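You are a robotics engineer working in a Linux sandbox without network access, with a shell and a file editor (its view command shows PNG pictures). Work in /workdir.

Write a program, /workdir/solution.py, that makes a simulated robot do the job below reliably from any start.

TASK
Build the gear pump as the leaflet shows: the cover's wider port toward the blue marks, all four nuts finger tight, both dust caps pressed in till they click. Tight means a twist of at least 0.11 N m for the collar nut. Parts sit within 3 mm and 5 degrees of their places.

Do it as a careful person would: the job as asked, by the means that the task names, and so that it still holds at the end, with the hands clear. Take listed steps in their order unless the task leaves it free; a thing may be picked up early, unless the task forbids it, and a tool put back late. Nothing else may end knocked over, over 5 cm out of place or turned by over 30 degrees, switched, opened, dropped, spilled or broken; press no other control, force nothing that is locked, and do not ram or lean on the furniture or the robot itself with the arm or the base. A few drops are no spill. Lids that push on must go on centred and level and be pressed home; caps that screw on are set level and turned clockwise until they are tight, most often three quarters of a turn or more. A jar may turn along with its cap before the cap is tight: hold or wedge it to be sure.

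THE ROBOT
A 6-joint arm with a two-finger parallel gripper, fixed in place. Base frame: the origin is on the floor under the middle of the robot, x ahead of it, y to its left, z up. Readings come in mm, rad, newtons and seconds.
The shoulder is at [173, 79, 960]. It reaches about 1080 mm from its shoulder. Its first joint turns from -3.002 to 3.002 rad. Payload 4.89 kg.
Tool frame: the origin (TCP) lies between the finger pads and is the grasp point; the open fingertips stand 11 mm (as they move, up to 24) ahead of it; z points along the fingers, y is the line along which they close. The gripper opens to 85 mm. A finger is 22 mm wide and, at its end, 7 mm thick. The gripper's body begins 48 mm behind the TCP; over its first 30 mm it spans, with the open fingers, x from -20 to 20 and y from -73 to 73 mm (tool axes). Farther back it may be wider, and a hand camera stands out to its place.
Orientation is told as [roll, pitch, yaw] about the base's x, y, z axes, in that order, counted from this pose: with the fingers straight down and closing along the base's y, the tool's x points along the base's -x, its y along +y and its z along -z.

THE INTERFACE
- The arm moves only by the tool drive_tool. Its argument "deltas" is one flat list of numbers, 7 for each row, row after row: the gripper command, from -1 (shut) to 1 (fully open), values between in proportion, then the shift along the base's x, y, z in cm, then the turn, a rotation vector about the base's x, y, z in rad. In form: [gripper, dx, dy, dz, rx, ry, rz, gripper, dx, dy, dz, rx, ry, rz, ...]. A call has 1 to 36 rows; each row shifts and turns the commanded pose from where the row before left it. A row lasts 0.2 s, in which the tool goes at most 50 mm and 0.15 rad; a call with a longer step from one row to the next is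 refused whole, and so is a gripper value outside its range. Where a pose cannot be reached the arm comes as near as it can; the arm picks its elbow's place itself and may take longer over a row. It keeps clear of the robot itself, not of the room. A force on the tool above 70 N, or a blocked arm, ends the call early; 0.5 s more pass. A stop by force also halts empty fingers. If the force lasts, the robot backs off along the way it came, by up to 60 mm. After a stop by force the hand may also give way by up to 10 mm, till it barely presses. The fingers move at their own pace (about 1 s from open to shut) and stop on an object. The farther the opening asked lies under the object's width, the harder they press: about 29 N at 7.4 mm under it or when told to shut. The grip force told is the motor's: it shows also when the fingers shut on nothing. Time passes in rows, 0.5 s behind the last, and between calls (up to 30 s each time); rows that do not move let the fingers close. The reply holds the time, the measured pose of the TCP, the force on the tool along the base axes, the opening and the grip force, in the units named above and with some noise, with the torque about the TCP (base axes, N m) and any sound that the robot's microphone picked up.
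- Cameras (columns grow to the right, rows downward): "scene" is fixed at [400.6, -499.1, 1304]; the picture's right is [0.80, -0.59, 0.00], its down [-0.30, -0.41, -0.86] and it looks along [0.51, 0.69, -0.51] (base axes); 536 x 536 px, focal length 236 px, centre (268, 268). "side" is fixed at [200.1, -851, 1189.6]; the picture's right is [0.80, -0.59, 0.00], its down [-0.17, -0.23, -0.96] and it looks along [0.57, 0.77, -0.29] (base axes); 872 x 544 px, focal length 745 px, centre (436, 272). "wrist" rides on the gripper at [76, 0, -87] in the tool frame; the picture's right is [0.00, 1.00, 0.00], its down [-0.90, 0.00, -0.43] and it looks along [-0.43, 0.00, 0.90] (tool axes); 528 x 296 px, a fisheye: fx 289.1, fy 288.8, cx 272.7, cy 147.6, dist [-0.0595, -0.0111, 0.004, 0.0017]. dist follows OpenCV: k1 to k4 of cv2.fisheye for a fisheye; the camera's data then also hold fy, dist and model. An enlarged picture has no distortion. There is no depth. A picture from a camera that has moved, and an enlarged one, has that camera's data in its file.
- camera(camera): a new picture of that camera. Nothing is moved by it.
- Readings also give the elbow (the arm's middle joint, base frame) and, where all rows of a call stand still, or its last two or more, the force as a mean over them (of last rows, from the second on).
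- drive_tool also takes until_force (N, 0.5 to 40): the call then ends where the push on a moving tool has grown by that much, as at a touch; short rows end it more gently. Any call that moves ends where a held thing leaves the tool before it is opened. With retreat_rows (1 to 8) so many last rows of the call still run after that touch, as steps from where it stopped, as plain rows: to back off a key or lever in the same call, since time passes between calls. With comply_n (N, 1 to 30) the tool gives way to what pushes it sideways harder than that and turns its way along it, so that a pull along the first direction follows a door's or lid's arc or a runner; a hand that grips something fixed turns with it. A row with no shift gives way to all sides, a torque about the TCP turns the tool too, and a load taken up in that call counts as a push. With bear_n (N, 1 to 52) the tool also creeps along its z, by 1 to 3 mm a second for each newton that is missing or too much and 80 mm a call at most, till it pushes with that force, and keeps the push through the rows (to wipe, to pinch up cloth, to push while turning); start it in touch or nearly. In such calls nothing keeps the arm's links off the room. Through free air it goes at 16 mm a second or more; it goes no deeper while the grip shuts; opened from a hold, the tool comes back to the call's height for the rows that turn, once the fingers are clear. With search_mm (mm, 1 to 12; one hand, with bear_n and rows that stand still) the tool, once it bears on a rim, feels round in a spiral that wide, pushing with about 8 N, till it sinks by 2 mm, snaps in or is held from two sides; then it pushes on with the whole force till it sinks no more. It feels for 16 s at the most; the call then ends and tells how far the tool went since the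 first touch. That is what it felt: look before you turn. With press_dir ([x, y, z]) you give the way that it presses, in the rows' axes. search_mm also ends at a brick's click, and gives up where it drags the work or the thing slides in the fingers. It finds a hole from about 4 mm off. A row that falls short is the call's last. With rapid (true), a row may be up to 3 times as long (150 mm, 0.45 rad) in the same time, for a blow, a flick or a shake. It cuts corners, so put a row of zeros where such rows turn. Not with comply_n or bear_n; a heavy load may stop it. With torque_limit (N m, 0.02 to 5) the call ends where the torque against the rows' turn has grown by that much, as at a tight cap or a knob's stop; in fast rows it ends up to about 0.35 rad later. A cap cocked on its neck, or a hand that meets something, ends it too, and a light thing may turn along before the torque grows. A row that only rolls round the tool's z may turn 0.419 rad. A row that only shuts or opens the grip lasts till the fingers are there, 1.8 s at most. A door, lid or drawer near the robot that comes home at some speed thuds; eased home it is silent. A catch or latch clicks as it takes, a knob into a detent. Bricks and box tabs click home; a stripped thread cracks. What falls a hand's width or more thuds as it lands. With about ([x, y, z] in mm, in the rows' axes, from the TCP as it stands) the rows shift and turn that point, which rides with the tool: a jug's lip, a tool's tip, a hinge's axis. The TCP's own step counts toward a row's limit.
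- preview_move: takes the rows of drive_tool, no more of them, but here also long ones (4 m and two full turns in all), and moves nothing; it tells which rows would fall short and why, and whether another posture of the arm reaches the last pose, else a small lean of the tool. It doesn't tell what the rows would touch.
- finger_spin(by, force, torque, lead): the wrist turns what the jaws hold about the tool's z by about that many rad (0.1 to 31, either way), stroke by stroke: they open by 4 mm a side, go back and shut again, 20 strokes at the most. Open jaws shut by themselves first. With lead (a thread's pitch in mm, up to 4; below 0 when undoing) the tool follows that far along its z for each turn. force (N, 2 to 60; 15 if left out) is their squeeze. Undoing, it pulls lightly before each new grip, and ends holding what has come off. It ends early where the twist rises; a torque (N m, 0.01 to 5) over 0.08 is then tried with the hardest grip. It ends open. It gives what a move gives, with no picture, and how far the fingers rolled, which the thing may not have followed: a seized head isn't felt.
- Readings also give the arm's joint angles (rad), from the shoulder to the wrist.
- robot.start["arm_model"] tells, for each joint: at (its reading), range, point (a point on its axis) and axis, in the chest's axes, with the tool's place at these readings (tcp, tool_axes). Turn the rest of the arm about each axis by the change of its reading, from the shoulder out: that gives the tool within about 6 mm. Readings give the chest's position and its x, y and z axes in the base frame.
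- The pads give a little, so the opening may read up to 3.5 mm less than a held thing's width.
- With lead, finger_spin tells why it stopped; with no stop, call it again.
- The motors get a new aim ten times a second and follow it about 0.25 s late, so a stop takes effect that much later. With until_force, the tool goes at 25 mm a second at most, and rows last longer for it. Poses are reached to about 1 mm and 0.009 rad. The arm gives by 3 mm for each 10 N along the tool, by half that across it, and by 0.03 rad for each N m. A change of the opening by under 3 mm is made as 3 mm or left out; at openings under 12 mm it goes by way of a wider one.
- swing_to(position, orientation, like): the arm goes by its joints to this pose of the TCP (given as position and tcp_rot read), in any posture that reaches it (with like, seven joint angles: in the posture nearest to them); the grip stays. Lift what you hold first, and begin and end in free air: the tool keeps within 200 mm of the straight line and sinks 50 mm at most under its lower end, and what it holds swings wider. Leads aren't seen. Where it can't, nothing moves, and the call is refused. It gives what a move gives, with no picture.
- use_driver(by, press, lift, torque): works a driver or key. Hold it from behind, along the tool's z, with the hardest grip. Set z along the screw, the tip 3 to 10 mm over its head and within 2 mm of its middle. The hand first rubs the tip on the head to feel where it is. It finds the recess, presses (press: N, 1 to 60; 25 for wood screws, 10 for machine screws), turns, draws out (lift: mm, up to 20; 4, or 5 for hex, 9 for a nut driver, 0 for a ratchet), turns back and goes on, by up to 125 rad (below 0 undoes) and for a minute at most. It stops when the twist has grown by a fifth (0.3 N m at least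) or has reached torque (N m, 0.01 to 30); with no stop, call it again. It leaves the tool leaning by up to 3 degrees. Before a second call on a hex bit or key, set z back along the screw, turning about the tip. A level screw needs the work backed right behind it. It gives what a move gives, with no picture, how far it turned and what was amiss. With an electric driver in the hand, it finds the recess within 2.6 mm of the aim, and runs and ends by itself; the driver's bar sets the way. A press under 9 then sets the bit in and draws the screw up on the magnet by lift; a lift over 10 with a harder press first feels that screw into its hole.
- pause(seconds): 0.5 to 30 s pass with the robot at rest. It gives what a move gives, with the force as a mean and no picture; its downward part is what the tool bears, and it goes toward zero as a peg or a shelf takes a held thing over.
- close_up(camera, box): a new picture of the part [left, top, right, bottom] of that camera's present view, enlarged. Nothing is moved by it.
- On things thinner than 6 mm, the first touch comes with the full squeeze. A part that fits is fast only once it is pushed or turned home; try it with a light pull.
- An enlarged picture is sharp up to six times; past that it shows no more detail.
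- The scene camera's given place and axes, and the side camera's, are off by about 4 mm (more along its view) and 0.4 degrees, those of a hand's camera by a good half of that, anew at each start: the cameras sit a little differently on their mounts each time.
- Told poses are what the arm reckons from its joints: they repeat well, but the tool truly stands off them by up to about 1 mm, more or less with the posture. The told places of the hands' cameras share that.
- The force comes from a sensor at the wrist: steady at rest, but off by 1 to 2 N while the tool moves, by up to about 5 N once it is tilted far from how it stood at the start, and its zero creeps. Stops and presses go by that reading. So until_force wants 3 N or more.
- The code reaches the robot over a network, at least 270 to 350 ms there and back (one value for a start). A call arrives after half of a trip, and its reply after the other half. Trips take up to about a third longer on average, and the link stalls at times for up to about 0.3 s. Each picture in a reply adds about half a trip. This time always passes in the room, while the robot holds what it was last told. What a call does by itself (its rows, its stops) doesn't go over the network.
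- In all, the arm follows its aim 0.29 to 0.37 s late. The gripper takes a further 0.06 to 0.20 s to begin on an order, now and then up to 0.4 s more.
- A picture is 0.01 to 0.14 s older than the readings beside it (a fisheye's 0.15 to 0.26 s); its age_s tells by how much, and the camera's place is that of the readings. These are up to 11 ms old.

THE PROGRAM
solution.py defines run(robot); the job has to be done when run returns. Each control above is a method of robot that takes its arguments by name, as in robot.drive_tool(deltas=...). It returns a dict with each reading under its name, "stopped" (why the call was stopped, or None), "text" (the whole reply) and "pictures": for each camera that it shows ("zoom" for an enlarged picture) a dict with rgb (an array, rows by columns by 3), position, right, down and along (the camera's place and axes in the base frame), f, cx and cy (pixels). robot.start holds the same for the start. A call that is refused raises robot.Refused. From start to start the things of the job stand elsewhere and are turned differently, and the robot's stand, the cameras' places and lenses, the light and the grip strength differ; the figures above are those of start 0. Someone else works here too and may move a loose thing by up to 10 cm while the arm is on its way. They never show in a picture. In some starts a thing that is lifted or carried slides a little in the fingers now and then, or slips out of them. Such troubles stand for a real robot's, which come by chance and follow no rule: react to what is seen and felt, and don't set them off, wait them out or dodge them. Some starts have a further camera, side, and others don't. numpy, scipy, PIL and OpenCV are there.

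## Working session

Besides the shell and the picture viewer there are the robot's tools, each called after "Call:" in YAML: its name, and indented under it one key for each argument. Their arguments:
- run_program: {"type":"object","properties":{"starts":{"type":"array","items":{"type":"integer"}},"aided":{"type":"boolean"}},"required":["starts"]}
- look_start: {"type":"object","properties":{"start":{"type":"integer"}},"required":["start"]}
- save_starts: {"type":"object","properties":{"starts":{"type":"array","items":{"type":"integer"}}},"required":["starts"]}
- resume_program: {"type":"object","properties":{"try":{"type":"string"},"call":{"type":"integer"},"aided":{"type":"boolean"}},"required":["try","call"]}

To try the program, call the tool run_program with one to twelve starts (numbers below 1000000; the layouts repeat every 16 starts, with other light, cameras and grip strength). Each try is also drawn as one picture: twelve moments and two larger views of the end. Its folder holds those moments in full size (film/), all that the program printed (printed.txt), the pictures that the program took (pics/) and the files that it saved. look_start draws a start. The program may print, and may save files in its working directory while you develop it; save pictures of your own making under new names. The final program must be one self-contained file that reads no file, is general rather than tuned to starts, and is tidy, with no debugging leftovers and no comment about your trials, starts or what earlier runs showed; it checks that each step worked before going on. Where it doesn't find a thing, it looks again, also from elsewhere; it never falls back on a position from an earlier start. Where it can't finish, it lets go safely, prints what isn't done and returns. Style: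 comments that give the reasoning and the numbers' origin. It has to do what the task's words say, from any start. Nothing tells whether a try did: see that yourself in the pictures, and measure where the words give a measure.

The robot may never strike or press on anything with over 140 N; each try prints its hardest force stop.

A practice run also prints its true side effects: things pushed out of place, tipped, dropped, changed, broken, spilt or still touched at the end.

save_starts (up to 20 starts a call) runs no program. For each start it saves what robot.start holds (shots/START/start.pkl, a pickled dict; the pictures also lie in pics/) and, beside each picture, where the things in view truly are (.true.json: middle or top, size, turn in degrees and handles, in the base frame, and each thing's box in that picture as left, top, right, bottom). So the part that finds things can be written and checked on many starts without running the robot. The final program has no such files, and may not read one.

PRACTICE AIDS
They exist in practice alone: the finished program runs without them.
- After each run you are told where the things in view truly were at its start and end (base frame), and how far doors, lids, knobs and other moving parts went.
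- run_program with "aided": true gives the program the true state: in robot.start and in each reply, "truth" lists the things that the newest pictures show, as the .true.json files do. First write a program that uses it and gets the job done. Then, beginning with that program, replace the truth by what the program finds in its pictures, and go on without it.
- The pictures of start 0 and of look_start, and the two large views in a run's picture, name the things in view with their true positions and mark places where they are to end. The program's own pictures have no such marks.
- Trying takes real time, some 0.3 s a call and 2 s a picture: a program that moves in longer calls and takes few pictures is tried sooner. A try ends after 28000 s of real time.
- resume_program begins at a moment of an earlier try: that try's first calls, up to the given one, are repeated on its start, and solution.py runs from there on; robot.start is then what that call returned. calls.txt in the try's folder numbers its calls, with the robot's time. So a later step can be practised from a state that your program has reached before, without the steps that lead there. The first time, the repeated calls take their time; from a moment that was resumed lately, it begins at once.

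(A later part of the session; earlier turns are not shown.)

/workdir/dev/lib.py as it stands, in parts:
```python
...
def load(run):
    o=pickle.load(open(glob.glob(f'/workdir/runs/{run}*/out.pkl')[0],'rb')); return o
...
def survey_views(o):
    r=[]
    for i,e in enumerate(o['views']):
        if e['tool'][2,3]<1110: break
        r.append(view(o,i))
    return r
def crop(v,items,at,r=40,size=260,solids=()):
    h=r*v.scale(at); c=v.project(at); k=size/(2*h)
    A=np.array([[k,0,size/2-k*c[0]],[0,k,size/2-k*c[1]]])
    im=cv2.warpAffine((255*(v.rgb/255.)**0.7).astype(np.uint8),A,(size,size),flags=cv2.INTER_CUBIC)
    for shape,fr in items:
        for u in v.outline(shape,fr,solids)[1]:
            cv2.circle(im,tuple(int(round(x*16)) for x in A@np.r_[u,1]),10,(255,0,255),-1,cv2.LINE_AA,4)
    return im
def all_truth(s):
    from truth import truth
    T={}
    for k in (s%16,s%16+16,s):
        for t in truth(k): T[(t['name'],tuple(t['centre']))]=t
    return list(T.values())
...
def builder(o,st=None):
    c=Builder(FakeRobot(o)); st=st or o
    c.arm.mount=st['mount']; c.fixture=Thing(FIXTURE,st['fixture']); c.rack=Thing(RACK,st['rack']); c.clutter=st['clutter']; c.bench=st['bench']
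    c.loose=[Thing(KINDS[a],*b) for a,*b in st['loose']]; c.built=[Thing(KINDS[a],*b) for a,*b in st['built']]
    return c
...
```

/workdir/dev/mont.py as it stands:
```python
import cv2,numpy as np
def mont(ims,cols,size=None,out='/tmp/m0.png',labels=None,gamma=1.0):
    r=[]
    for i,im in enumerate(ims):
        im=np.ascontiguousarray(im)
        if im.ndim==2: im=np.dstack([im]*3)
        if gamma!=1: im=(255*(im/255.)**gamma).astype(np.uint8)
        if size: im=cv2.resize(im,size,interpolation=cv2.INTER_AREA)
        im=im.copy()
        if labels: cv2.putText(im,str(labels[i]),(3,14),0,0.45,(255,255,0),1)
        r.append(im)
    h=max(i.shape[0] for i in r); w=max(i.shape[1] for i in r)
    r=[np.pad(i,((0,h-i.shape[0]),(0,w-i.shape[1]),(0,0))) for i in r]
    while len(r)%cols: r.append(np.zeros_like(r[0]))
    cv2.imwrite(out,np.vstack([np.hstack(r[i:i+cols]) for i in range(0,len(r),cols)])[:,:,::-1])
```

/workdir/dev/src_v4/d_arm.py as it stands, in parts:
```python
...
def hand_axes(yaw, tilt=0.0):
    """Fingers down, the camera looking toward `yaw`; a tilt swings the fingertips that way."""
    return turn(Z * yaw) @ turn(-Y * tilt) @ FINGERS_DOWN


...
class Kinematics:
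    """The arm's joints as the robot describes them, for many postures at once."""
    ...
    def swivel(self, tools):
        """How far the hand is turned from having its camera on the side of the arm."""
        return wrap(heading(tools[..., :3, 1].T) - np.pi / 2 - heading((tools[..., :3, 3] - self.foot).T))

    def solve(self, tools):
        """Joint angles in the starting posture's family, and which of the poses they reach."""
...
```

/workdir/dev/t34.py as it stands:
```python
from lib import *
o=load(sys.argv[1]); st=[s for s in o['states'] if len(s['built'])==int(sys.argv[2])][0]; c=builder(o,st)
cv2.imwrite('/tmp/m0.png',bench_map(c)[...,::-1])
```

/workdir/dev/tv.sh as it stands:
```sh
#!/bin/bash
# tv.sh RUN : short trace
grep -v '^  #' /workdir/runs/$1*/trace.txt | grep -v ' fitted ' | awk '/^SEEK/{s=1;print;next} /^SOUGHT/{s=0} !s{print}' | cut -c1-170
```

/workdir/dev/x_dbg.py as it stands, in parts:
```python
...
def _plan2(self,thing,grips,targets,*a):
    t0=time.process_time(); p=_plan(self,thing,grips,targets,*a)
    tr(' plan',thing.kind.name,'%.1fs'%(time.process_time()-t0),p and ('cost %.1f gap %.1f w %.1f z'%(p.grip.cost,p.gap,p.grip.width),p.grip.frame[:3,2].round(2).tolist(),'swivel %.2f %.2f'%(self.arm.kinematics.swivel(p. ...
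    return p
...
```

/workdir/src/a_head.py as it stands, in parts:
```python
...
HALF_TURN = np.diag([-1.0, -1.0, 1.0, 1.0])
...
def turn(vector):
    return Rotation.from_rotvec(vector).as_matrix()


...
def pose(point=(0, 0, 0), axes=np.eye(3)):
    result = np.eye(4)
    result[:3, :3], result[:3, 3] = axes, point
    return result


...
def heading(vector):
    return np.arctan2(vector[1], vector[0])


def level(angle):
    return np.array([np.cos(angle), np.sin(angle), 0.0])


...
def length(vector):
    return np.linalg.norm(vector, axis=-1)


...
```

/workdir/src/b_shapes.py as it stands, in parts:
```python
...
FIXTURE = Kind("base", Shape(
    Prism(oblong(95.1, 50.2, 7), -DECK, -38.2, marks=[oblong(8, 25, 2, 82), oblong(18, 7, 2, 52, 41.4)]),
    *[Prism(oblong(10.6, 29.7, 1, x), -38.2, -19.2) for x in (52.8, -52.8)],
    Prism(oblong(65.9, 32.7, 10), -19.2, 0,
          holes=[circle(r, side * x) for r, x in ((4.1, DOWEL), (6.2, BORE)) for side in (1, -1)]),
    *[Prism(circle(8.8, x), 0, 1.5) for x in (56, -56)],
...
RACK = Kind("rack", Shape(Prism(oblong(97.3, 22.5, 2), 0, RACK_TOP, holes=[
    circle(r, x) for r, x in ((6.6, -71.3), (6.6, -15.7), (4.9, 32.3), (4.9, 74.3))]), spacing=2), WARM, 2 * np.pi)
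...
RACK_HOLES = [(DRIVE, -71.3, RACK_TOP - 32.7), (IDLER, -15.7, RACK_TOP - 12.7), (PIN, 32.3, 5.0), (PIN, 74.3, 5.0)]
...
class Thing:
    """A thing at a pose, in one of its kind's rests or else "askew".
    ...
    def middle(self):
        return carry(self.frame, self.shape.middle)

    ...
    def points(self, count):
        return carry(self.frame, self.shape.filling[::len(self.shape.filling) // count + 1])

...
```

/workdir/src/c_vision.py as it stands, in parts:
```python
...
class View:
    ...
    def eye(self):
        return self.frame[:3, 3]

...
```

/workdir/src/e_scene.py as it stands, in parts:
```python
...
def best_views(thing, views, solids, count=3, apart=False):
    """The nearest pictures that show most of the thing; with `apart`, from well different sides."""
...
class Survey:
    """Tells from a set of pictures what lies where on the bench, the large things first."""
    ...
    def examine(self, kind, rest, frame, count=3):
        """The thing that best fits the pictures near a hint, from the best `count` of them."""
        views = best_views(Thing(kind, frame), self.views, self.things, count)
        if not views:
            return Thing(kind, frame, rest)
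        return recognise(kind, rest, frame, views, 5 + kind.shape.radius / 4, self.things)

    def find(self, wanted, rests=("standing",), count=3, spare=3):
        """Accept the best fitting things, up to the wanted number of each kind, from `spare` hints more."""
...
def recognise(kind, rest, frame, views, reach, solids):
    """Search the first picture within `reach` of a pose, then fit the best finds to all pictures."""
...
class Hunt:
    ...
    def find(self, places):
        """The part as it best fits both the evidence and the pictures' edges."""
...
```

Call:
run_program:
  starts: [105,108,119,98,96,106]

```text
start 105: the program ran to its end; ended at 1882 s after 516 calls; force stops 0; side effects: none; picture: runs/026_start105/film.png
truly, at the start (base frame, mm): dowel pin middle [820.0, -401.0, 775.0], turned -90.0 degrees; dowel pin middle [820.0, -443.0, 775.0], turned -90.0 degrees; drive gear middle [928.0, -184.0, 779.0], turned -48.0 degrees; idler gear middle [820.0, -353.0, 795.0], turned -90.0 degrees; thick gear housing middle [754.0, 117.0, 750.0], turned -113.0 degrees; centre plate middle [696.0, -35.0, 745.0], turned -84.0 degrees; narrow gear middle [889.0, 108.0, 745.0], turned 121.0 degrees; narrow gear middle [622.0, 93.0, 745.0], turned 82.0 degrees; thin gear housing middle [923.0, -91.0, 745.0], turned 68.0 degrees; pump cover middle [802.0, 280.0, 752.0], turned -89.0 degrees; collar nut middle [763.0, -491.0, 748.0], turned -143.0 degrees; collar nut middle [758.0, -372.0, 748.0], turned 2.0 degrees; collar nut middle [671.0, -160.0, 748.0], turned -48.0 degrees; collar nut middle [978.0, -263.0, 748.0], turned 37.0 degrees; inlet dust cap middle [756.0, -164.0, 751.0], turned 30.0 degrees; outlet dust cap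 middle [698.0, -249.0, 749.0], turned 39.0 degrees
truly, at the end (base frame, mm): dowel pin middle [830.0, -14.0, 803.0], turned -61.0 degrees; dowel pin middle [830.0, -86.0, 802.0], turned -61.0 degrees; drive gear middle [830.0, -37.0, 793.0], turned 162.0 degrees; idler gear middle [830.0, -63.0, 803.0], turned -143.0 degrees; thick gear housing middle [830.0, -50.0, 796.0], turned 90.0 degrees; centre plate middle [830.0, -51.0, 811.0], turned -90.0 degrees; narrow gear middle [830.0, -37.0, 821.0], turned -153.0 degrees; narrow gear middle [830.0, -63.0, 821.0], turned -10.0 degrees; thin gear housing middle [830.0, -50.0, 821.0], turned 90.0 degrees; pump cover middle [831.0, -50.0, 838.0], turned -90.0 degrees; collar nut middle [810.0, -84.0, 858.0], turned 167.0 degrees; collar nut middle [850.0, -16.0, 858.0], turned -75.0 degrees; collar nut middle [810.0, -16.0, 858.0], turned -128.0 degrees; collar nut middle [850.0, -84.0, 858.0], turned -64.0 degrees; inlet dust cap middle [831.0, -37.0, 854.0], turned -45.0 degrees; outlet dust cap middle [831.0, -64.0, 854.0], turned 104.0 degrees
Trouble with the drive gear: the drive gear did not come up: stopped in row 6: the held thing left the tool; the commanded pose is now the measured one.
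Trouble with the drive gear: a move ended early: stopped in row 9: the held thing left the tool; the commanded pose is now the measured one.
Trouble with the red cap: a move ended early: stopped in row 4: the held thing left the tool; the commanded pose is now the measured one.
BUILT
0.4/0.86 0.4/0.86 -0.3/0.78 0.7/0.80 0.4/0.89 0.5/0.87 0.3/0.88 0.7/0.86 0.2/0.92 0.0/0.79 0.7/0.92 0.8/0.96 0.3/0.96 1.0/0.93 1.2/0.82 0.1/0.85 cpu 208

start 108: the program ran to its end; ended at 1622 s after 420 calls; force stops 0; side effects: none; picture: runs/026_start108/film.png
truly, at the start (base frame, mm): dowel pin middle [800.0, -312.0, 775.0], turned -90.0 degrees; dowel pin middle [800.0, -354.0, 775.0], turned -90.0 degrees; drive gear middle [689.0, -85.0, 779.0], turned 68.0 degrees; idler gear middle [800.0, -264.0, 795.0], turned -90.0 degrees; thick gear housing middle [869.0, 284.0, 750.0], turned -167.0 degrees; centre plate middle [887.0, 118.0, 745.0], turned 6.0 degrees; narrow gear middle [853.0, -119.0, 745.0], turned 38.0 degrees; narrow gear middle [905.0, -6.0, 745.0], turned -141.0 degrees; thin gear housing middle [763.0, 252.0, 745.0], turned 72.0 degrees; pump cover middle [670.0, 28.0, 752.0], turned 178.0 degrees; collar nut middle [764.0, 104.0, 748.0], turned -107.0 degrees; collar nut middle [1022.0, -354.0, 748.0], turned -108.0 degrees; collar nut middle [643.0, -75.0, 748.0], turned -114.0 degrees; collar nut middle [601.0, -99.0, 748.0], turned -179.0 degrees; inlet dust cap middle [716.0, -302.0, 751.0], turned -52.0 degrees; outlet dust cap middle [971.0, -289.0, 749.0], turned -148.0 degrees
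truly, at the end (base frame, mm): dowel pin middle [780.0, 36.0, 803.0], turned -60.0 degrees; dowel pin middle [780.0, -36.0, 803.0], turned -62.0 degrees; drive gear middle [780.0, 13.0, 794.0], turned -19.0 degrees; idler gear middle [780.0, -13.0, 803.0], turned -143.0 degrees; thick gear housing middle [780.0, 0.0, 796.0], turned 90.0 degrees; centre plate middle [780.0, 0.0, 811.0], turned -90.0 degrees; narrow gear middle [780.0, -13.0, 821.0], turned -44.0 degrees; narrow gear middle [780.0, 13.0, 821.0], turned -82.0 degrees; thin gear housing middle [781.0, 0.0, 821.0], turned -90.0 degrees; pump cover middle [781.0, 0.0, 838.0], turned -90.0 degrees; collar nut middle [800.0, 34.0, 858.0], turned 41.0 degrees; collar nut middle [760.0, -34.0, 858.0], turned 161.0 degrees; collar nut middle [760.0, 34.0, 858.0], turned -10.0 degrees; collar nut middle [800.0, -34.0, 858.0], turned 112.0 degrees; inlet dust cap middle [781.0, 13.0, 854.0], turned 68.0 degrees; outlet dust cap middle [781.0, -14.0, 854.0], turned 90.0 degrees
BUILT
0.9/0.79 0.8/0.78 0.1/0.81 0.6/0.80 0.1/0.90 -0.6/0.89 -0.7/0.88 -0.4/0.86 -0.3/0.92 0.0/0.82 0.1/0.96 0.1/0.97 0.7/0.97 0.2/0.94 0.9/0.89 0.7/0.83 cpu 107

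start 119: the program ran to its end; ended at 1879 s after 492 calls; force stops 0; side effects: none; picture: runs/026_start119/film.png
truly, at the start (base frame, mm): dowel pin middle [827.0, -437.0, 775.0], turned -83.0 degrees; dowel pin middle [832.0, -478.0, 775.0], turned -83.0 degrees; drive gear middle [740.0, -150.0, 779.0], turned 43.0 degrees; idler gear middle [821.0, -389.0, 795.0], turned -83.0 degrees; thick gear housing middle [748.0, 48.0, 750.0], turned -77.0 degrees; centre plate middle [911.0, 334.0, 745.0], turned -124.0 degrees; narrow gear middle [813.0, -186.0, 745.0], turned -49.0 degrees; narrow gear middle [974.0, -215.0, 745.0], turned 103.0 degrees; thin gear housing middle [908.0, 194.0, 745.0], turned -29.0 degrees; pump cover middle [977.0, 38.0, 752.0], turned -35.0 degrees; collar nut middle [828.0, 11.0, 748.0], turned 42.0 degrees; collar nut middle [977.0, -291.0, 748.0], turned -24.0 degrees; collar nut middle [698.0, -391.0, 748.0], turned -169.0 degrees; collar nut middle [743.0, -253.0, 748.0], turned 33.0 degrees; inlet dust cap middle [823.0, -110.0, 751.0], turned 0.0 degrees; outlet dust cap middle [729.0, -458.0, 749.0], turned -47.0 degrees
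truly, at the end (base frame, mm): dowel pin middle [930.0, -64.0, 802.0], turned -62.0 degrees; dowel pin middle [930.0, -136.0, 803.0], turned -45.0 degrees; drive gear middle [930.0, -87.0, 793.0], turned -18.0 degrees; idler gear middle [930.0, -113.0, 803.0], turned -144.0 degrees; thick gear housing middle [930.0, -100.0, 796.0], turned -90.0 degrees; centre plate middle [930.0, -100.0, 811.0], turned 90.0 degrees; narrow gear middle [930.0, -113.0, 821.0], turned -117.0 degrees; narrow gear middle [930.0, -88.0, 821.0], turned 171.0 degrees; thin gear housing middle [930.0, -100.0, 821.0], turned -90.0 degrees; pump cover middle [930.0, -100.0, 838.0], turned -90.0 degrees; collar nut middle [910.0, -66.0, 858.0], turned -67.0 degrees; collar nut middle [950.0, -134.0, 858.0], turned -123.0 degrees; collar nut middle [910.0, -134.0, 858.0], turned 109.0 degrees; collar nut middle [950.0, -66.0, 858.0], turned -72.0 degrees; inlet dust cap middle [930.0, -87.0, 854.0], turned -74.0 degrees; outlet dust cap middle [930.0, -114.0, 854.0], turned -180.0 degrees
  push narrow gear True
Trouble with the cover: the cover is not where it was.
BUILT
0.3/0.95 0.9/0.88 0.5/0.88 0.3/0.87 0.2/0.92 -0.5/0.90 -0.6/0.93 -0.4/0.92 0.6/0.96 0.0/0.84 0.3/0.98 0.3/0.99 -0.5/1.00 0.4/0.98 1.0/0.94 0.3/0.95 cpu 169

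start 98: the program ran to its end; ended at 2403 s after 748 calls; force stops 0; side effects: none; picture: runs/026_start98/film.png
truly, at the start (base frame, mm): dowel pin middle [834.0, -439.0, 775.0], turned -91.0 degrees; dowel pin middle [834.0, -481.0, 775.0], turned -91.0 degrees; drive gear middle [989.0, -202.0, 779.0], turned 163.0 degrees; idler gear middle [835.0, -391.0, 795.0], turned -91.0 degrees; thick gear housing middle [938.0, 241.0, 750.0], turned 122.0 degrees; centre plate middle [740.0, 173.0, 745.0], turned 1.0 degrees; narrow gear middle [689.0, -405.0, 745.0], turned 109.0 degrees; narrow gear middle [952.0, -90.0, 745.0], turned 63.0 degrees; thin gear housing middle [753.0, 29.0, 745.0], turned 178.0 degrees; pump cover middle [982.0, 42.0, 752.0], turned 47.0 degrees; collar nut middle [698.0, -519.0, 748.0], turned 134.0 degrees; collar nut middle [682.0, -86.0, 748.0], turned 131.0 degrees; collar nut middle [873.0, -213.0, 748.0], turned 169.0 degrees; collar nut middle [1050.0, -375.0, 748.0], turned 156.0 degrees; inlet dust cap middle [815.0, -106.0, 751.0], turned 65.0 degrees; outlet dust cap middle [1057.0, -225.0, 749.0], turned -57.0 degrees
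truly, at the end (base frame, mm): dowel pin middle [880.0, -64.0, 803.0], turned -19.0 degrees; dowel pin middle [880.0, -136.0, 803.0], turned -60.0 degrees; drive gear middle [880.0, -88.0, 793.0], turned -90.0 degrees; idler gear middle [880.0, -113.0, 803.0], turned -142.0 degrees; thick gear housing middle [880.0, -101.0, 796.0], turned 90.0 degrees; centre plate middle [880.0, -100.0, 811.0], turned -90.0 degrees; narrow gear middle [880.0, -113.0, 821.0], turned -117.0 degrees; narrow gear middle [880.0, -88.0, 821.0], turned -45.0 degrees; thin gear housing middle [881.0, -101.0, 821.0], turned 90.0 degrees; pump cover middle [880.0, -100.0, 838.0], turned -90.0 degrees; collar nut middle [698.0, -519.0, 748.0], turned 134.0 degrees; collar nut middle [900.0, -134.0, 858.0], turned 55.0 degrees; collar nut middle [860.0, -66.0, 858.0], turned -13.0 degrees; collar nut middle [1051.0, -439.0, 748.0], turned 164.0 degrees; inlet dust cap middle [815.0, -106.0, 751.0], turned 65.0 degrees; outlet dust cap middle [1131.0, -329.0, 749.0], turned 0.0 degrees
 survey 1 missing ['dowel pin', 'idler gear']
Trouble with the dowel pin: the dowel pin is not where it was.
Trouble with the dowel pin: the dowel pin is not where it was.
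  seek1 dowel pin False
  seek2 dowel pin ([-151.0, -235.0, -19.0], 'up -0.99', 0.33)
  push dowel pin False
  push red cap True
  push dowel pin False
  push red cap True
  push dowel pin False
  push red cap True
  push dowel pin False
  push red cap False
Trouble with the dowel pin: the hand finds no way to take the dowel pin.
  seek6 dowel pin ([-151.0, -235.0, -17.0], 'up 0.97', 0.29)
  push dowel pin False
  push red cap False
Trouble with the dowel pin: the hand finds no way to take the dowel pin.
 survey 2 missing ['red cap']
  push collar nut True
Trouble with the collar nut: the camera does not get near the collar nut.
  push collar nut True
  push collar nut True
  push collar nut True
  push collar nut False
Trouble with the collar nut: the hand finds no way to take the collar nut.
  push collar nut False
Trouble with the collar nut: the hand finds no way to take the collar nut.
  push collar nut False
Trouble with the collar nut: the hand finds no way to take the collar nut.
 survey 3 missing []
  push collar nut False
Trouble with the collar nut: the hand finds no way to take the collar nut.
  push collar nut False
Trouble with the collar nut: the hand finds no way to take the collar nut.
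  push collar nut False
Trouble with the collar nut: the hand finds no way to take the collar nut.
  push collar nut False
Trouble with the collar nut: the hand finds no way to take the collar nut.
 survey 4 missing ['red cap']
  push collar nut False
Trouble with the collar nut: the hand finds no way to take the collar nut.
  push collar nut False
Trouble with the collar nut: the hand finds no way to take the collar nut.
  push collar nut False
Trouble with the collar nut: the hand finds no way to take the collar nut.
  push collar nut False
Trouble with the collar nut: the hand finds no way to take the collar nut.
 survey 5 missing ['red cap']
  push collar nut False
Trouble with the collar nut: the hand finds no way to take the collar nut.
  push collar nut False
Trouble with the collar nut: the hand finds no way to take the collar nut.
STOPPED the hand finds no way to take the collar nut 12
0.4/0.91 0.3/0.91 -0.3/0.80 0.5/0.79 0.6/0.90 -0.4/0.90 -0.7/0.92 -0.5/0.84 0.4/0.92 -0.0/0.74 0.0/0.97 -0.2/0.99 cpu 507

start 96: the program ran to its end; ended at 1896 s after 508 calls; force stops 0; side effects: none; picture: runs/026_start96/film.png
truly, at the start (base frame, mm): dowel pin middle [876.0, -372.0, 775.0], turned -94.0 degrees; dowel pin middle [873.0, -414.0, 775.0], turned -94.0 degrees; drive gear middle [889.0, -3.0, 779.0], turned 83.0 degrees; idler gear middle [880.0, -325.0, 795.0], turned -94.0 degrees; thick gear housing middle [694.0, -1.0, 750.0], turned 99.0 degrees; centre plate middle [745.0, 218.0, 745.0], turned 45.0 degrees; narrow gear middle [921.0, -201.0, 745.0], turned -83.0 degrees; narrow gear middle [777.0, -179.0, 745.0], turned 103.0 degrees; thin gear housing middle [967.0, 206.0, 745.0], turned -83.0 degrees; pump cover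 middle [635.0, 135.0, 752.0], turned 100.0 degrees; collar nut middle [668.0, -295.0, 748.0], turned 62.0 degrees; collar nut middle [831.0, 99.0, 748.0], turned -87.0 degrees; collar nut middle [936.0, -455.0, 748.0], turned 71.0 degrees; collar nut middle [851.0, -186.0, 748.0], turned 175.0 degrees; inlet dust cap middle [759.0, -82.0, 751.0], turned -82.0 degrees; outlet dust cap middle [936.0, -112.0, 749.0], turned 129.0 degrees
truly, at the end (base frame, mm): dowel pin middle [830.0, -86.0, 803.0], turned -61.0 degrees; dowel pin middle [830.0, -14.0, 803.0], turned -73.0 degrees; drive gear middle [830.0, -37.0, 793.0], turned 161.0 degrees; idler gear middle [830.0, -63.0, 803.0], turned -179.0 degrees; thick gear housing middle [830.0, -50.0, 796.0], turned 90.0 degrees; centre plate middle [830.0, -50.0, 811.0], turned -90.0 degrees; narrow gear middle [830.0, -63.0, 821.0], turned -153.0 degrees; narrow gear middle [831.0, -37.0, 821.0], turned -151.0 degrees; thin gear housing middle [830.0, -50.0, 821.0], turned -90.0 degrees; pump cover middle [830.0, -50.0, 838.0], turned -90.0 degrees; collar nut middle [850.0, -16.0, 858.0], turned -16.0 degrees; collar nut middle [810.0, -16.0, 858.0], turned 168.0 degrees; collar nut middle [810.0, -84.0, 858.0], turned -15.0 degrees; collar nut middle [850.0, -84.0, 858.0], turned 115.0 degrees; inlet dust cap middle [830.0, -37.0, 854.0], turned -36.0 degrees; outlet dust cap middle [830.0, -64.0, 854.0], turned 1.0 degrees
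 survey 1 missing ['dowel pin']
Trouble with the dowel pin: no dowel pin is to be seen.
  seek0 dowel pin False
 survey 2 missing []
  push thin housing True
BUILT
0.7/0.87 0.1/0.99 0.5/0.86 0.9/0.85 0.6/0.91 0.1/0.92 -0.4/0.94 1.0/0.89 0.6/0.94 0.0/0.84 0.5/0.98 0.4/0.99 0.9/0.99 0.1/0.97 0.6/0.93 0.6/0.94 cpu 191

start 106: the program ran to its end; ended at 1624 s after 427 calls; force stops 0; side effects: none; picture: runs/026_start106/film.png
truly, at the start (base frame, mm): dowel pin middle [843.0, -229.0, 775.0], turned -124.0 degrees; dowel pin middle [820.0, -264.0, 775.0], turned -124.0 degrees; drive gear middle [770.0, -23.0, 779.0], turned 176.0 degrees; idler gear middle [870.0, -190.0, 795.0], turned -124.0 degrees; thick gear housing middle [879.0, 306.0, 750.0], turned 177.0 degrees; centre plate middle [779.0, 241.0, 745.0], turned 83.0 degrees; narrow gear middle [1022.0, -268.0, 745.0], turned -38.0 degrees; narrow gear middle [667.0, 43.0, 745.0], turned 163.0 degrees; thin gear housing middle [729.0, 458.0, 745.0], turned 133.0 degrees; pump cover middle [957.0, 432.0, 752.0], turned -136.0 degrees; collar nut middle [744.0, 160.0, 748.0], turned 102.0 degrees; collar nut middle [735.0, -134.0, 748.0], turned 71.0 degrees; collar nut middle [719.0, -87.0, 748.0], turned 108.0 degrees; collar nut middle [966.0, -370.0, 748.0], turned -154.0 degrees; inlet dust cap middle [961.0, -66.0, 751.0], turned -36.0 degrees; outlet dust cap middle [669.0, -88.0, 749.0], turned -163.0 degrees
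truly, at the end (base frame, mm): dowel pin middle [880.0, 136.0, 803.0], turned -107.0 degrees; dowel pin middle [880.0, 64.0, 803.0], turned -106.0 degrees; drive gear middle [880.0, 113.0, 793.0], turned 90.0 degrees; idler gear middle [880.0, 87.0, 803.0], turned 143.0 degrees; thick gear housing middle [880.0, 100.0, 796.0], turned -90.0 degrees; centre plate middle [880.0, 100.0, 811.0], turned 90.0 degrees; narrow gear middle [880.0, 87.0, 821.0], turned -117.0 degrees; narrow gear middle [880.0, 113.0, 821.0], turned -115.0 degrees; thin gear housing middle [880.0, 100.0, 821.0], turned -90.0 degrees; pump cover middle [880.0, 100.0, 838.0], turned -90.0 degrees; collar nut middle [860.0, 134.0, 858.0], turned 170.0 degrees; collar nut middle [900.0, 134.0, 858.0], turned 163.0 degrees; collar nut middle [900.0, 66.0, 858.0], turned 173.0 degrees; collar nut middle [860.0, 66.0, 858.0], turned -75.0 degrees; inlet dust cap middle [881.0, 113.0, 854.0], turned 54.0 degrees; outlet dust cap middle [880.0, 86.0, 854.0], turned -90.0 degrees
BUILT
0.5/0.89 0.5/0.87 -0.3/0.79 1.2/0.81 -0.0/0.90 0.2/0.88 0.7/0.90 -0.4/0.92 -0.2/0.92 0.0/0.82 0.8/0.97 0.3/0.98 0.4/0.97 0.1/0.97 0.3/0.89 0.2/0.91 cpu 107
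```

```bash
cd /workdir; dev/tv.sh 026_start98 | grep -v "look\|reach_round\|check_held\|on_seat" | head -120 | cut -c1-150; python3 dev/t34.py 026_start98 11
```

```text
SURVEY
SURVEYED missing ['dowel pin', 'idler gear']
STEP 0 dowel pin
TROUBLE the dowel pin is not where it was
STEP 0 dowel pin
SEEK dowel pin [1111.3  -250.18  770.49] 170
SOUGHT0 9s ('standing', [1110.0, -250.0, 771.0], 'z', [0.0, 0.0, 1.0], 0.3)
TROUBLE the dowel pin is not where it was
STEP 0 dowel pin
SEEK dowel pin [1109.64 -250.21  770.51] 170
SOUGHT1 17s False
SEEK dowel pin [ 880.16 -100.13  801.82] 600
SOUGHT2 23s ('askew', [1116.0, -250.0, 768.0], 'z', [-0.17, -0.01, -0.99], 0.33)
 plan_any dowel pin 2.0s None
 plan_push dowel pin 0.6s None
 plan red cap 0.4s None
 plan red cap 2.5s None
 plan_push red cap 1.4s ([1053.0, -190.0, 776.0], [0.51, -0.11, -0.85], [-13.0, -59.0, 0.0])
SEEK red cap [1058.21 -224.19  748.76] 170
SOUGHT3 14s ('lying', [1065.0, -251.0, 749.0], 'z', [0.99, -0.08, -0.12], 0.53)
 plan_any dowel pin 1.2s None
 plan_push dowel pin 0.4s None
 plan red cap 0.2s None
 plan red cap 2.6s None
 plan_push red cap 1.3s ([1053.0, -218.0, 776.0], [0.51, -0.13, -0.85], [-15.0, -58.0, 0.0])
SEEK red cap [1064.62 -250.61  748.86] 170
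SOUGHT4 16s ('lying', [1068.0, -263.0, 749.0], 'z', [0.97, 0.22, -0.12], 0.51)
 plan_any dowel pin 1.9s None
 plan_push dowel pin 0.4s None
 plan red cap 0.2s None
 plan red cap 2.4s None
 plan_push red cap 0.9s ([1064.0, -229.0, 776.0], [0.51, -0.13, -0.85], [-15.0, -58.0, 0.0])
SEEK red cap [1068.28 -262.82  748.96] 170
SOUGHT5 11s ('lying', [1129.0, -323.0, 749.0], 'z', [-0.97, -0.23, -0.12], 0.32)
 plan_any dowel pin 1.2s None
 plan_push dowel pin 0.3s None
 plan red cap 0.2s None
 plan red cap 1.7s None
 plan_push red cap 0.4s None
 plan_any red cap 1.1s None
TROUBLE the hand finds no way to take the dowel pin
STEP 0 dowel pin
SEEK dowel pin [1116.   -250.45  767.57] 170
SOUGHT6 15s ('askew', [1116.0, -250.0, 769.0], 'z', [0.25, 0.01, 0.97], 0.29)
 plan_any dowel pin 1.2s None
 plan_push dowel pin 0.4s None
 plan red cap 0.2s None
 plan red cap 1.6s None
 plan_push red cap 0.4s None
 plan_any red cap 1.4s None
TROUBLE the hand finds no way to take the dowel pin
STEP 0 dowel pin
SURVEY
SURVEYED missing ['red cap']
 plan dowel pin 0.1s ('cost 0.0 gap 5.0 w 8.0 z', [0.0, 0.0, -1.0], 'swivel -0.82 0.08', 'to', [880.0, -64.0, 773.0])
STEP 1 dowel pin
 plan dowel pin 0.1s ('cost 0.0 gap 5.0 w 8.0 z', [0.0, 0.0, -1.0], 'swivel 0.01 0.17', 'to', [880.0, -136.0, 773.0])
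STEP 2 drive gear
 plan drive gear 3.9s None
 plan drive gear 0.3s ('cost 0.7 gap 5.0 w 28.9 z', [-0.3, 0.0, -0.96], 'swivel -0.07 -0.00', 'to', [754.0, -240.0, 740.0])
 plan drive gear 0.7s ('cost 0.9 gap 5.0 w 12.0 z', [0.06, 0.0, -1.0], 'swivel 0.00 1.68', 'to', [880.0, -87.0, 754.0])
STEP 3 idler gear
 plan idler gear 1.7s ('cost 0.9 gap 5.0 w 12.0 z', [0.06, 0.02, -1.0], 'swivel -0.18 -1.41', 'to', [880.0, -113.0, 774.0])
STEP 4 thick housing
 plan thick housing 0.1s ('cost 0.0 gap 5.0 w 57.8 z', [0.0, 0.0, -1.0], 'swivel -1.27 -1.45', 'to', [880.0, -100.0, 787.0])
STEP 5 centre plate
 plan centre plate 0.1s ('cost 0.0 gap 5.0 w 57.8 z', [0.0, 0.0, -1.0], 'swivel -0.23 -1.45', 'to', [880.0, -100.0, 807.0])
STEP 6 narrow gear
 plan narrow gear 1.9s ('cost 1.4 gap 5.0 w 28.9 z', [0.06, 0.0, -1.0], 'swivel -2.57 1.84', 'to', [880.0, -87.0, 817.0])
STEP 7 narrow gear
 plan narrow gear 1.8s ('cost 0.5 gap 5.0 w 28.9 z', [0.0, 0.0, -1.0], 'swivel -0.04 1.87', 'to', [880.0, -113.0, 817.0])
STEP 8 thin housing
 plan thin housing 0.1s ('cost 0.0 gap 5.0 w 57.8 z', [0.0, 0.0, -1.0], 'swivel -0.08 -1.45', 'to', [880.0, -100.0, 817.0])
STEP 9 cover
 plan cover 0.3s ('cost 0.9 gap 5.0 w 57.8 z', [-0.06, 0.0, -1.0], 'swivel 0.78 -1.45', 'to', [880.0, -100.0, 827.0])
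STEP 10 collar nut
 plan collar nut 0.1s ('cost 0.0 gap 5.0 w 13.0 z', [0.0, 0.0, -1.0], 'swivel 1.63 -1.48', 'to', [860.0, -66.0, 850.0])
 plan collar nut 0.1s ('cost 0.0 gap 5.0 w 13.0 z', [0.0, 0.0, -1.0], 'swivel -0.10 -0.10', 'to', [860.0, -66.0, 857.0])
STEP 11 collar nut
 plan collar nut 0.1s ('cost 0.0 gap 5.0 w 13.0 z', [0.0, 0.0, -1.0], 'swivel -0.18 -1.41', 'to', [900.0, -134.0, 850.0])
 plan collar nut 0.1s ('cost 0.0 gap 5.0 w 13.0 z', [0.0, 0.0, -1.0], 'swivel 0.03 0.03', 'to', [900.0, -134.0, 857.0])
STEP 12 collar nut
 plan collar nut 0.5s None
 plan collar nut 2.2s None
 plan_push collar nut 0.8s ([1059.0, -349.0, 773.0], [0.64, -0.24, -0.73], [-46.0, -38.0, 0.0])
SEEK collar nut [1050.29 -375.23  748.37] 170
SOUGHT7 7s ('lying', [1133.0, -324.0, 748.0], 'z', [0.99, 0.02, -0.14], 0.28)
TROUBLE the camera does not get near the collar nut
STEP 12 collar nut
SEEK collar nut [1133.15 -324.08  747.57] 170
SOUGHT8 10s ('standing', [1048.0, -391.0, 748.0], 'z', [0.0, 0.0, 1.0], 0.45)
 plan collar nut 0.3s None
 plan collar nut 0.9s None
 plan_push collar nut 0.5s ([1054.0, -361.0, 773.0], [0.63, -0.25, -0.73], [-47.0, -37.0, 0.0])
SEEK collar nut [1048.37 -391.95  748.1 ] 170
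SOUGHT9 7s ('standing', [1049.0, -400.0, 748.0], 'z', [0.0, 0.0, 1.0], 0.39)
 plan collar nut 0.3s None
 plan collar nut 1.0s None
 plan_push collar nut 0.4s ([1043.0, -367.0, 768.0], [0.63, -0.26, -0.73], [-22.0, -56.0, 0.0])
SEEK collar nut [1047.85 -398.95  748.23] 170
SOUGHT10 11s ('standing', [1052.0, -432.0, 748.0], 'z', [0.0, 0.0, 1.0], 0.53)
 plan collar nut 0.3s None
 plan collar nut 0.9s None
 plan_push collar nut 0.4s ([1041.0, -398.0, 773.0], [0.62, -0.27, -0.73], [-24.0, -55.0, 0.0])
SEEK collar nut [1050.82 -432.84  748.08] 170
SOUGHT11 10s ('standing', [1053.0, -438.0, 748.0], 'z', [0.0, 0.0, 1.0], 0.54)
 plan collar nut 0.3s None
 plan collar nut 0.9s None
 plan_push collar nut 1.2s None
 plan_any collar nut 0.4s None
TROUBLE the hand finds no way to take the collar nut
STEP 12 collar nut
SEEK collar nut [1052.37 -439.74  748.35] 170
SOUGHT12 10s ('standing', [1052.0, -438.0, 748.0], 'z', [0.0, 0.0, 1.0], 0.54)
 plan collar nut 0.2s None
 plan collar nut 0.9s None
 plan_push collar nut 1.2s None
 plan_any collar nut 0.4s None
TROUBLE the hand finds no way to take the collar nut
STEP 12 collar nut
```

View /tmp/m0.png

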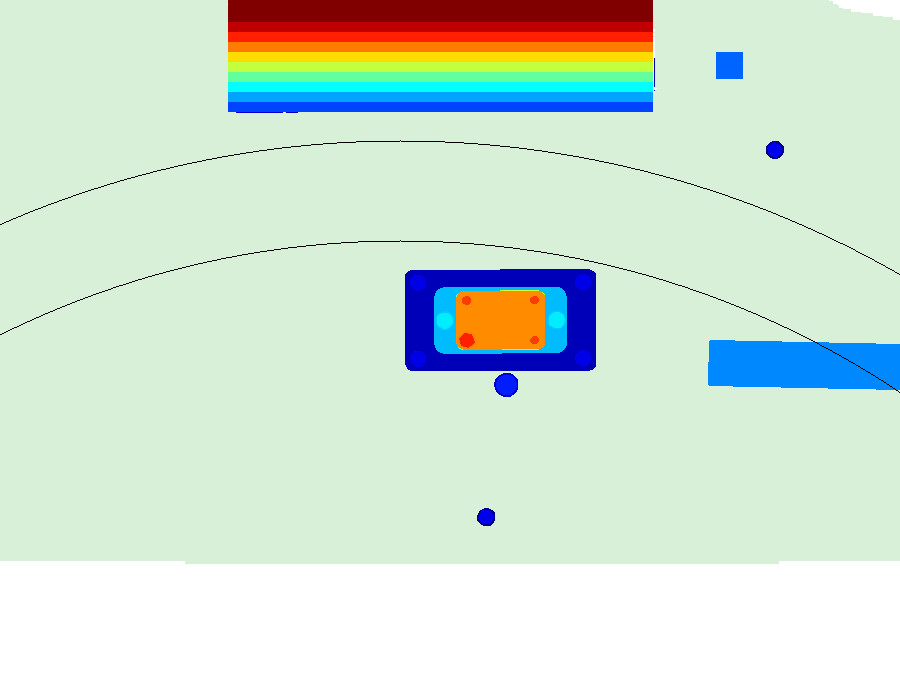

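```bash
cd /workdir; cat dev/t36.py; cat > dev/t45.py <<'EOF'
from lib import *
import os
for d in sorted(glob.glob('runs/01[59]*')+glob.glob('runs/02*')+glob.glob('runs/011*')):
    if not os.path.exists(d+'/out.pkl'): continue
    o=load(os.path.basename(d)); s=int(d.split('start')[1])
    if not isinstance(o,dict) or 'start' not in o: continue
    k=Kinematics(o['start']); T=all_truth(s)
    far=sorted([(round(length(np.array(t['centre'][:2])-k.foot[:2])),t['name'][:8]) for t in T])[-3:]
    print(s%16,s,k.points[0].round(),far)
o=load('026_start98'); k=Kinematics(o['start'])
for tilt in (0,.3,.6,.78,.96,1.2,1.4):
    for off in (0,0.5):
        rs=np.arange(850,1250,4.); tools=[pose(k.foot+level(-0.35)*r+Z*15,hand_axes(-0.35+off,tilt))@pose(-Z*20) for r in rs]
        print(tilt,off,rs[k.solve(tools)[1]].max(),end=' | ')
    print()
EOF
python3 dev/t45.py | sort -n -s -k1,1
```

```text
# dry planning of every step in every layout that has a saved first state
from lib import *
import re
seen={}
for d in sorted(glob.glob('/workdir/runs/0[12]*/out.pkl'))[::-1]:
    s=int(re.search(r'start(\d+)',d).group(1))%16
    if s in seen or (len(sys.argv)>1 and str(s) not in sys.argv[1:]): continue
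    o=pickle.load(open(d,'rb'))
    if isinstance(o,dict) and o.get('states') and len(o['states'][0]['loose'])==16 and o['states'][0].get('bench') is not None: seen[s]=o
for s,o in sorted(seen.items()):
    c=builder(o,o['states'][0]); out=[]
    for kind,*place in STEPS:
        seat=c.seat(kind,place); t=min([t for t in c.loose if t.kind is kind],key=lambda t:length(t.middle-seat[:3,3])); way=''
        for _ in range(4):
            p=t.rest=='standing' and c.plan(t,upright_grips(kind),likes(kind,seat),max(c.over_studs(seat),35))
            if p: way+='' if p.grip.cost<2 and p.gap==5 else ' c%.1f/g%.0f'%(p.grip.cost,p.gap); break
            q,rest=c.plan_shift(t)
            if q: way+=' shift(%s>%s %.1f)'%(t.rest[:3],rest[:3],q.grip.cost); t.frame,t.rest=q.target,rest; continue
            w=c.plan_push(t)
            if w: way+=' push'; t.frame=shifted(t.frame,(w[1]-w[0])[:3,3]*0.9); continue
            way+=' any' if c.plan_any(t) else ' NONE'; break
        else: way+=' LOOP'
        c.loose.remove(t); c.built.append(Thing(kind,p.target if p else seat))
        if kind is NUT and not c.plan(Thing(NUT,shifted(seat,Z*7.5)),upright_grips(NUT),likes(NUT,shifted(seat,Z*7.5)),0): way+=' NOSCREW'
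        if way: out.append(kind.name+':'+way)
    print(s,'; '.join(out),flush=True)
0 32 [ 60.  -0. 960.] [(930, 'thin gea'), (930, 'thin gea'), (987, 'collar n')]
0 48 [ 60.   0. 960.] [(930, 'thin gea'), (930, 'thin gea'), (987, 'collar n')]
0 64 [ 60.  -0. 960.] [(930, 'thin gea'), (930, 'thin gea'), (987, 'collar n')]
0 96 [ 60.   0. 960.] [(930, 'thin gea'), (930, 'thin gea'), (987, 'collar n')]
0 0 922.0 | 0 0.5 922.0 | 
0.3 0 994.0 | 0.3 0.5 986.0 | 
0.6 0 1054.0 | 0.6 0.5 1038.0 | 
0.78 0 1074.0 | 0.78 0.5 1058.0 | 
0.96 0 1082.0 | 0.96 0.5 1066.0 | 
1 81 [ 60.   0. 960.] [(816, 'dowel pi'), (832, 'dowel pi'), (837, 'pump cov')]
1.2 0 1078.0 | 1.2 0.5 1054.0 | 
1.4 0 1058.0 | 1.4 0.5 1022.0 | 
2 34 [ 60.  -0. 960.] [(951, 'drive ge'), (1022, 'outlet d'), (1059, 'collar n')]
2 82 [ 60.  -0. 960.] [(950, 'drive ge'), (1022, 'outlet d'), (1059, 'collar n')]
2 98 [ 60.   0. 960.] [(951, 'drive ge'), (1022, 'outlet d'), (1059, 'collar n')]
3 3 [ 60.   0. 960.] [(747, 'dowel pi'), (830, 'pump cov'), (842, 'collar n')]
3 51 [ 60.  -0. 960.] [(747, 'dowel pi'), (830, 'pump cov'), (842, 'collar n')]
3 83 [ 60.   0. 960.] [(747, 'dowel pi'), (830, 'pump cov'), (842, 'collar n')]
4 36 [ 60.   0. 960.] [(889, 'narrow g'), (916, 'dowel pi'), (942, 'narrow g')]
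4 84 [ 60.  -0. 960.] [(889, 'narrow g'), (916, 'dowel pi'), (942, 'narrow g')]
5 85 [ 60.  -0. 960.] [(762, 'thin gea'), (841, 'inlet du'), (853, 'collar n')]
6 38 [ 60.   0. 960.] [(895, 'outlet d'), (919, 'thick ge'), (1016, 'pump cov')]
6 54 [ 60.  -0. 960.] [(895, 'outlet d'), (919, 'thick ge'), (1016, 'pump cov')]
6 70 [ 60.   0. 960.] [(895, 'outlet d'), (919, 'thick ge'), (1016, 'pump cov')]
6 86 [ 60.   0. 960.] [(895, 'outlet d'), (919, 'thick ge'), (1016, 'pump cov')]
7 87 [ 60.   0. 960.] [(918, 'pump cov'), (939, 'narrow g'), (962, 'collar n')]
7 103 [ 60.   0. 960.] [(918, 'pump cov'), (939, 'narrow g'), (962, 'collar n')]
7 119 [ 60.   0. 960.] [(918, 'pump cov'), (939, 'narrow g'), (962, 'collar n')]
8 8 [ 60.  -0. 960.] [(841, 'dowel pi'), (855, 'dowel pi'), (865, 'pump cov')]
8 56 [ 60.  -0. 960.] [(841, 'dowel pi'), (855, 'dowel pi'), (865, 'pump cov')]
9 89 [ 60.   0. 960.] [(880, 'dowel pi'), (887, 'drive ge'), (955, 'collar n')]
9 105 [ 60.  -0. 960.] [(880, 'dowel pi'), (887, 'drive ge'), (955, 'collar n')]
10 74 [ 60.   0. 960.] [(979, 'collar n'), (996, 'pump cov'), (999, 'narrow g')]
10 106 [ 60.  -0. 960.] [(980, 'collar n'), (996, 'pump cov'), (999, 'narrow g')]
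11 11 [ 60.  -0. 960.] [(867, 'idler ge'), (880, 'dowel pi'), (893, 'dowel pi')]
11 91 [ 60.   0. 960.] [(867, 'idler ge'), (880, 'dowel pi'), (893, 'dowel pi')]
12 92 [ 60.  -0. 960.] [(857, 'thick ge'), (956, 'outlet d'), (1025, 'collar n')]
12 108 [ 60.  -0. 960.] [(858, 'thick ge'), (956, 'outlet d'), (1025, 'collar n')]
13 93 [ 60.   0. 960.] [(830, 'pump cov'), (903, 'inlet du'), (932, 'collar n')]
14 78 [ 60.  -0. 960.] [(893, 'drive ge'), (999, 'pump cov'), (999, 'pump cov')]
14 94 [ 60.   0. 960.] [(893, 'drive ge'), (999, 'pump cov'), (999, 'pump cov')]
15 15 [ 60.  -0. 960.] [(850, 'dowel pi'), (860, 'pump cov'), (861, 'collar n')]
15 95 [ 60.   0. 960.] [(850, 'dowel pi'), (860, 'pump cov'), (861, 'collar n')]
```

```bash
cd /workdir; cat > dev/t46.py <<'EOF'
from lib import *
o=load('026_start98'); k=Kinematics(o['start'])
print(k.limits.T); print(k.at); print(k.points.round()); print(k.axes.round(2)); print(o['start']['text'][-700:])
for sw in (0,1.5,2.4,2.7,3.0,3.14,-3.0,-2.7):
    t=pose(k.foot+level(-0.35)*1050+Z*15,turn(level(-0.35-np.pi/2)*0.78)@hand_axes(-0.35+sw))@pose(-Z*20)
    j,r=k.solve([t]); print(sw,j[0],r,k.swivel(t))
EOF
python3 dev/t46.py; grep -h "joints allow" -r runs/026_start98/*.txt | head -3
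```

```text
[[-2.97 -1.66  0.    0.03 -1.15 -2.97 -3.05]
 [ 2.97  1.95  0.    2.86  4.76  2.97  3.05]]
[-0.99  0.22  0.    1.4   1.62  1.57 -0.99]
[[  60.    0.  960.]
 [ 175.   76.  960.]
 [ 175.   76.  960.]
 [ 116.  -73. 1375.]
 [ 331. -400. 1355.]
 [ 437. -331. 1355.]
 [ 492. -414. 1255.]]
[[ 0.    0.    1.  ]
 [ 0.84  0.55  0.  ]
 [ 0.    0.    0.  ]
 [ 0.84  0.55  0.  ]
 [-0.84 -0.55  0.  ]
 [-0.55  0.84 -0.  ]
 [ 0.   -0.   -1.  ]]
time_s: 0.0
position: [491.7, -414.8, 1112.8]
tcp_rot: [0.0, 0.0, 0.0]
ft_force: [0.0, 0.0, 0.0]
wrist_torque: [0.0, 0.0, 0.0]
gripper_width: 85.3
gripper_force: 0.1
joint angles: [-0.991, 0.218, 0.0, 1.405, 1.623, 1.571, -0.991]
elbow: [116.0, -73.0, 1375.0]
chest position: [0.0, 0.1, 960.0]
chest axes: [[1.0, -0.0002, 0.0], [0.0002, 1.0, 0.0], [0.0, 0.0, 1.0]]
0 [-0.51  1.43  0.    0.53  2.73  1.46 -0.11] [ True] 0.0
1.5 [-0.51  1.43  0.    0.53  2.73  1.46 -1.61] [ True] 1.471373507535401
2.4 [-0.51  1.43  0.    0.53  2.73  1.46 -2.51] [ True] 2.5643694231789897
2.7 [-0.51  1.43  0.    0.53  2.73  1.46 -2.81] [False] 2.8173824981719715
3.0 [-0.51  1.43  0.    0.53  2.73  1.46 -3.11] [False] 3.040599160320143
3.14 [-0.51  1.43  0.    0.53  2.73  1.46  3.03] [False] 3.1404604141179497
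-3.0 [-0.51  1.43  0.    0.53  2.73  1.46  2.89] [False] -3.0405991603201437
-2.7 [-0.51  1.43  0.    0.53  2.73  1.46  2.59] [False] -2.817382498171971
```

```bash
cd /workdir; cat > dev/t47.py <<'EOF'
from lib import *
ims=[];lab=[]
for run in sys.argv[1:]:
    o=load(run); st=o['states'][0]; c=builder(o,st); vs=survey_views(o)
    S=Survey(vs,c.grid,[c.fixture]); S.find({RACK:1}); rack=S.things[-1]
    print(run,'rack',rack.frame[:3,3].round(1),'%.3f'%heading(rack.frame[:3,0]),'%.2f %.2f'%(rack.edges,rack.support))
    for v in best_views(rack,vs,[],2):
        ims.append(crop(v,[(RACK.shape,rack.frame)],rack.middle,120,400)); lab.append(run)
    for kind,x,foot in RACK_HOLES:
        t=S.examine(kind,'standing',rack.frame@pose((x,0,foot))); print('  ',kind.name,'%.2f'%t.edges,t.middle.round())
mont(ims,4,labels=lab)
EOF
python3 dev/t47.py 026_start98 026_start96
```

```text
026_start98 rack [ 835.3 -406.6  739.5] 1.558 0.55 0.72
   drive gear 0.13 [ 834. -490.  785.]
   idler gear 0.10 [ 826. -421.  795.]
   dowel pin 0.27 [ 829. -373.  775.]
   dowel pin 0.10 [ 828. -329.  775.]
026_start96 rack [ 878.  -340.4  740. ] -1.651 0.80 0.87
   drive gear 0.10 [ 868. -268.  786.]
   idler gear 0.73 [ 878. -324.  796.]
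   dowel pin 0.16 [ 864. -367.  776.]
   dowel pin 0.63 [ 872. -414.  776.]
```

View /tmp/m0.png

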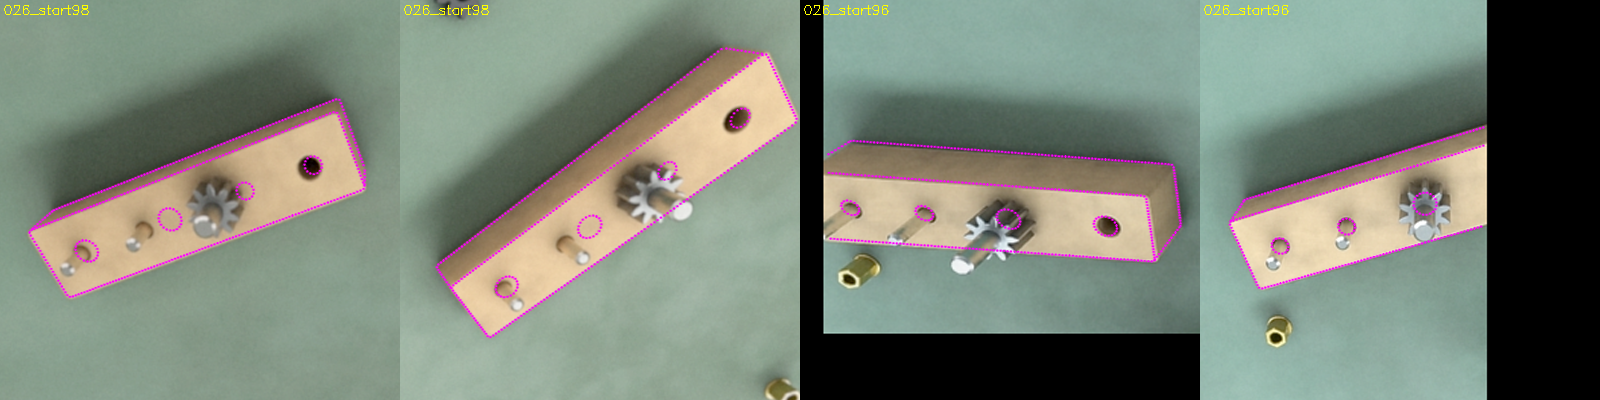

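```bash
cd /workdir; cat > dev/t48.py <<'EOF'
from lib import *
import os
for d in sorted(glob.glob('runs/019*')+glob.glob('runs/02*')):
    if not os.path.exists(d+'/out.pkl'): continue
    o=load(os.path.basename(d))
    if not o.get('states') or o['states'][0]['rack'] is None or '024' in d: continue
    st=o['states'][0]; vs=survey_views(o); fx=Thing(FIXTURE,st['fixture']); out=[]
    for way in (np.eye(4),HALF_TURN):
        rack=Thing(RACK,st['rack']@way); r=[]
        for kind,x,foot in RACK_HOLES:
            fr=rack.frame@pose((x,0,foot)); v=best_views(Thing(kind,fr),vs,[fx,rack],4)
            r.append(recognise(kind,'standing',fr,v,2,[fx,rack]).edges)
        out.append(' '.join('%.2f'%e for e in r))
    print(os.path.basename(d),' | '.join(out),flush=True)
EOF
python3 dev/t48.py
```

```text
019_start32 0.06 0.69 0.58 0.60 | 0.09 0.12 0.31 0.15
019_start34 0.07 0.62 0.61 0.61 | 0.11 0.22 0.31 0.22
019_start36 0.04 0.73 0.65 0.67 | 0.11 0.12 0.22 0.10
019_start38 0.06 0.62 0.53 0.50 | 0.07 0.08 0.20 0.15
020_start48 0.06 0.76 0.69 0.68 | 0.16 0.18 0.42 0.14
020_start51 0.06 0.67 0.53 0.59 | 0.10 0.14 0.33 0.09
020_start54 0.08 0.60 0.51 0.42 | 0.08 0.10 0.20 0.14
020_start56 0.05 0.69 0.61 0.56 | 0.11 0.10 0.15 0.09
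021_start64 0.06 0.74 0.65 0.63 | 0.12 0.12 0.40 0.15
021_start70 0.07 0.65 0.57 0.56 | 0.09 0.10 0.21 0.10
021_start74 0.05 0.62 0.52 0.47 | 0.09 0.10 0.26 0.13
021_start78 0.06 0.67 0.51 0.52 | 0.12 0.11 0.17 0.13
022_start81 0.06 0.66 0.57 0.57 | 0.08 0.09 0.25 0.08
022_start82 0.10 0.74 0.60 0.58 | 0.10 0.10 0.26 0.22
022_start86 0.05 0.74 0.62 0.60 | 0.07 0.10 0.25 0.17
022_start94 0.06 0.62 0.54 0.53 | 0.10 0.09 0.19 0.10
023_start83 0.06 0.75 0.61 0.66 | 0.07 0.13 0.38 0.09
023_start84 0.06 0.73 0.57 0.62 | 0.09 0.15 0.32 0.11
023_start85 0.08 0.64 0.58 0.58 | 0.08 0.10 0.22 0.17
023_start87 0.05 0.54 0.56 0.54 | 0.09 0.12 0.27 0.11
025_start103 0.05 0.68 0.63 0.63 | 0.12 0.09 0.32 0.10
025_start91 0.04 0.72 0.65 0.63 | 0.11 0.08 0.17 0.12
025_start92 0.05 0.57 0.55 0.55 | 0.09 0.09 0.22 0.11
025_start93 0.08 0.66 0.35 0.57 | 0.12 0.08 0.26 0.15
025_start95 0.05 0.70 0.60 0.63 | 0.08 0.09 0.21 0.14
026_start105 0.05 0.71 0.63 0.61 | 0.12 0.14 0.23 0.19
026_start106 0.05 0.62 0.48 0.49 | 0.08 0.08 0.22 0.11
026_start108 0.06 0.61 0.64 0.60 | 0.07 0.08 0.17 0.10
026_start119 0.04 0.72 0.68 0.66 | 0.12 0.10 0.31 0.16
026_start96 0.06 0.71 0.41 0.63 | 0.11 0.09 0.37 0.08
026_start98 0.10 0.08 0.26 0.10 | 0.05 0.49 0.41 0.50
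```

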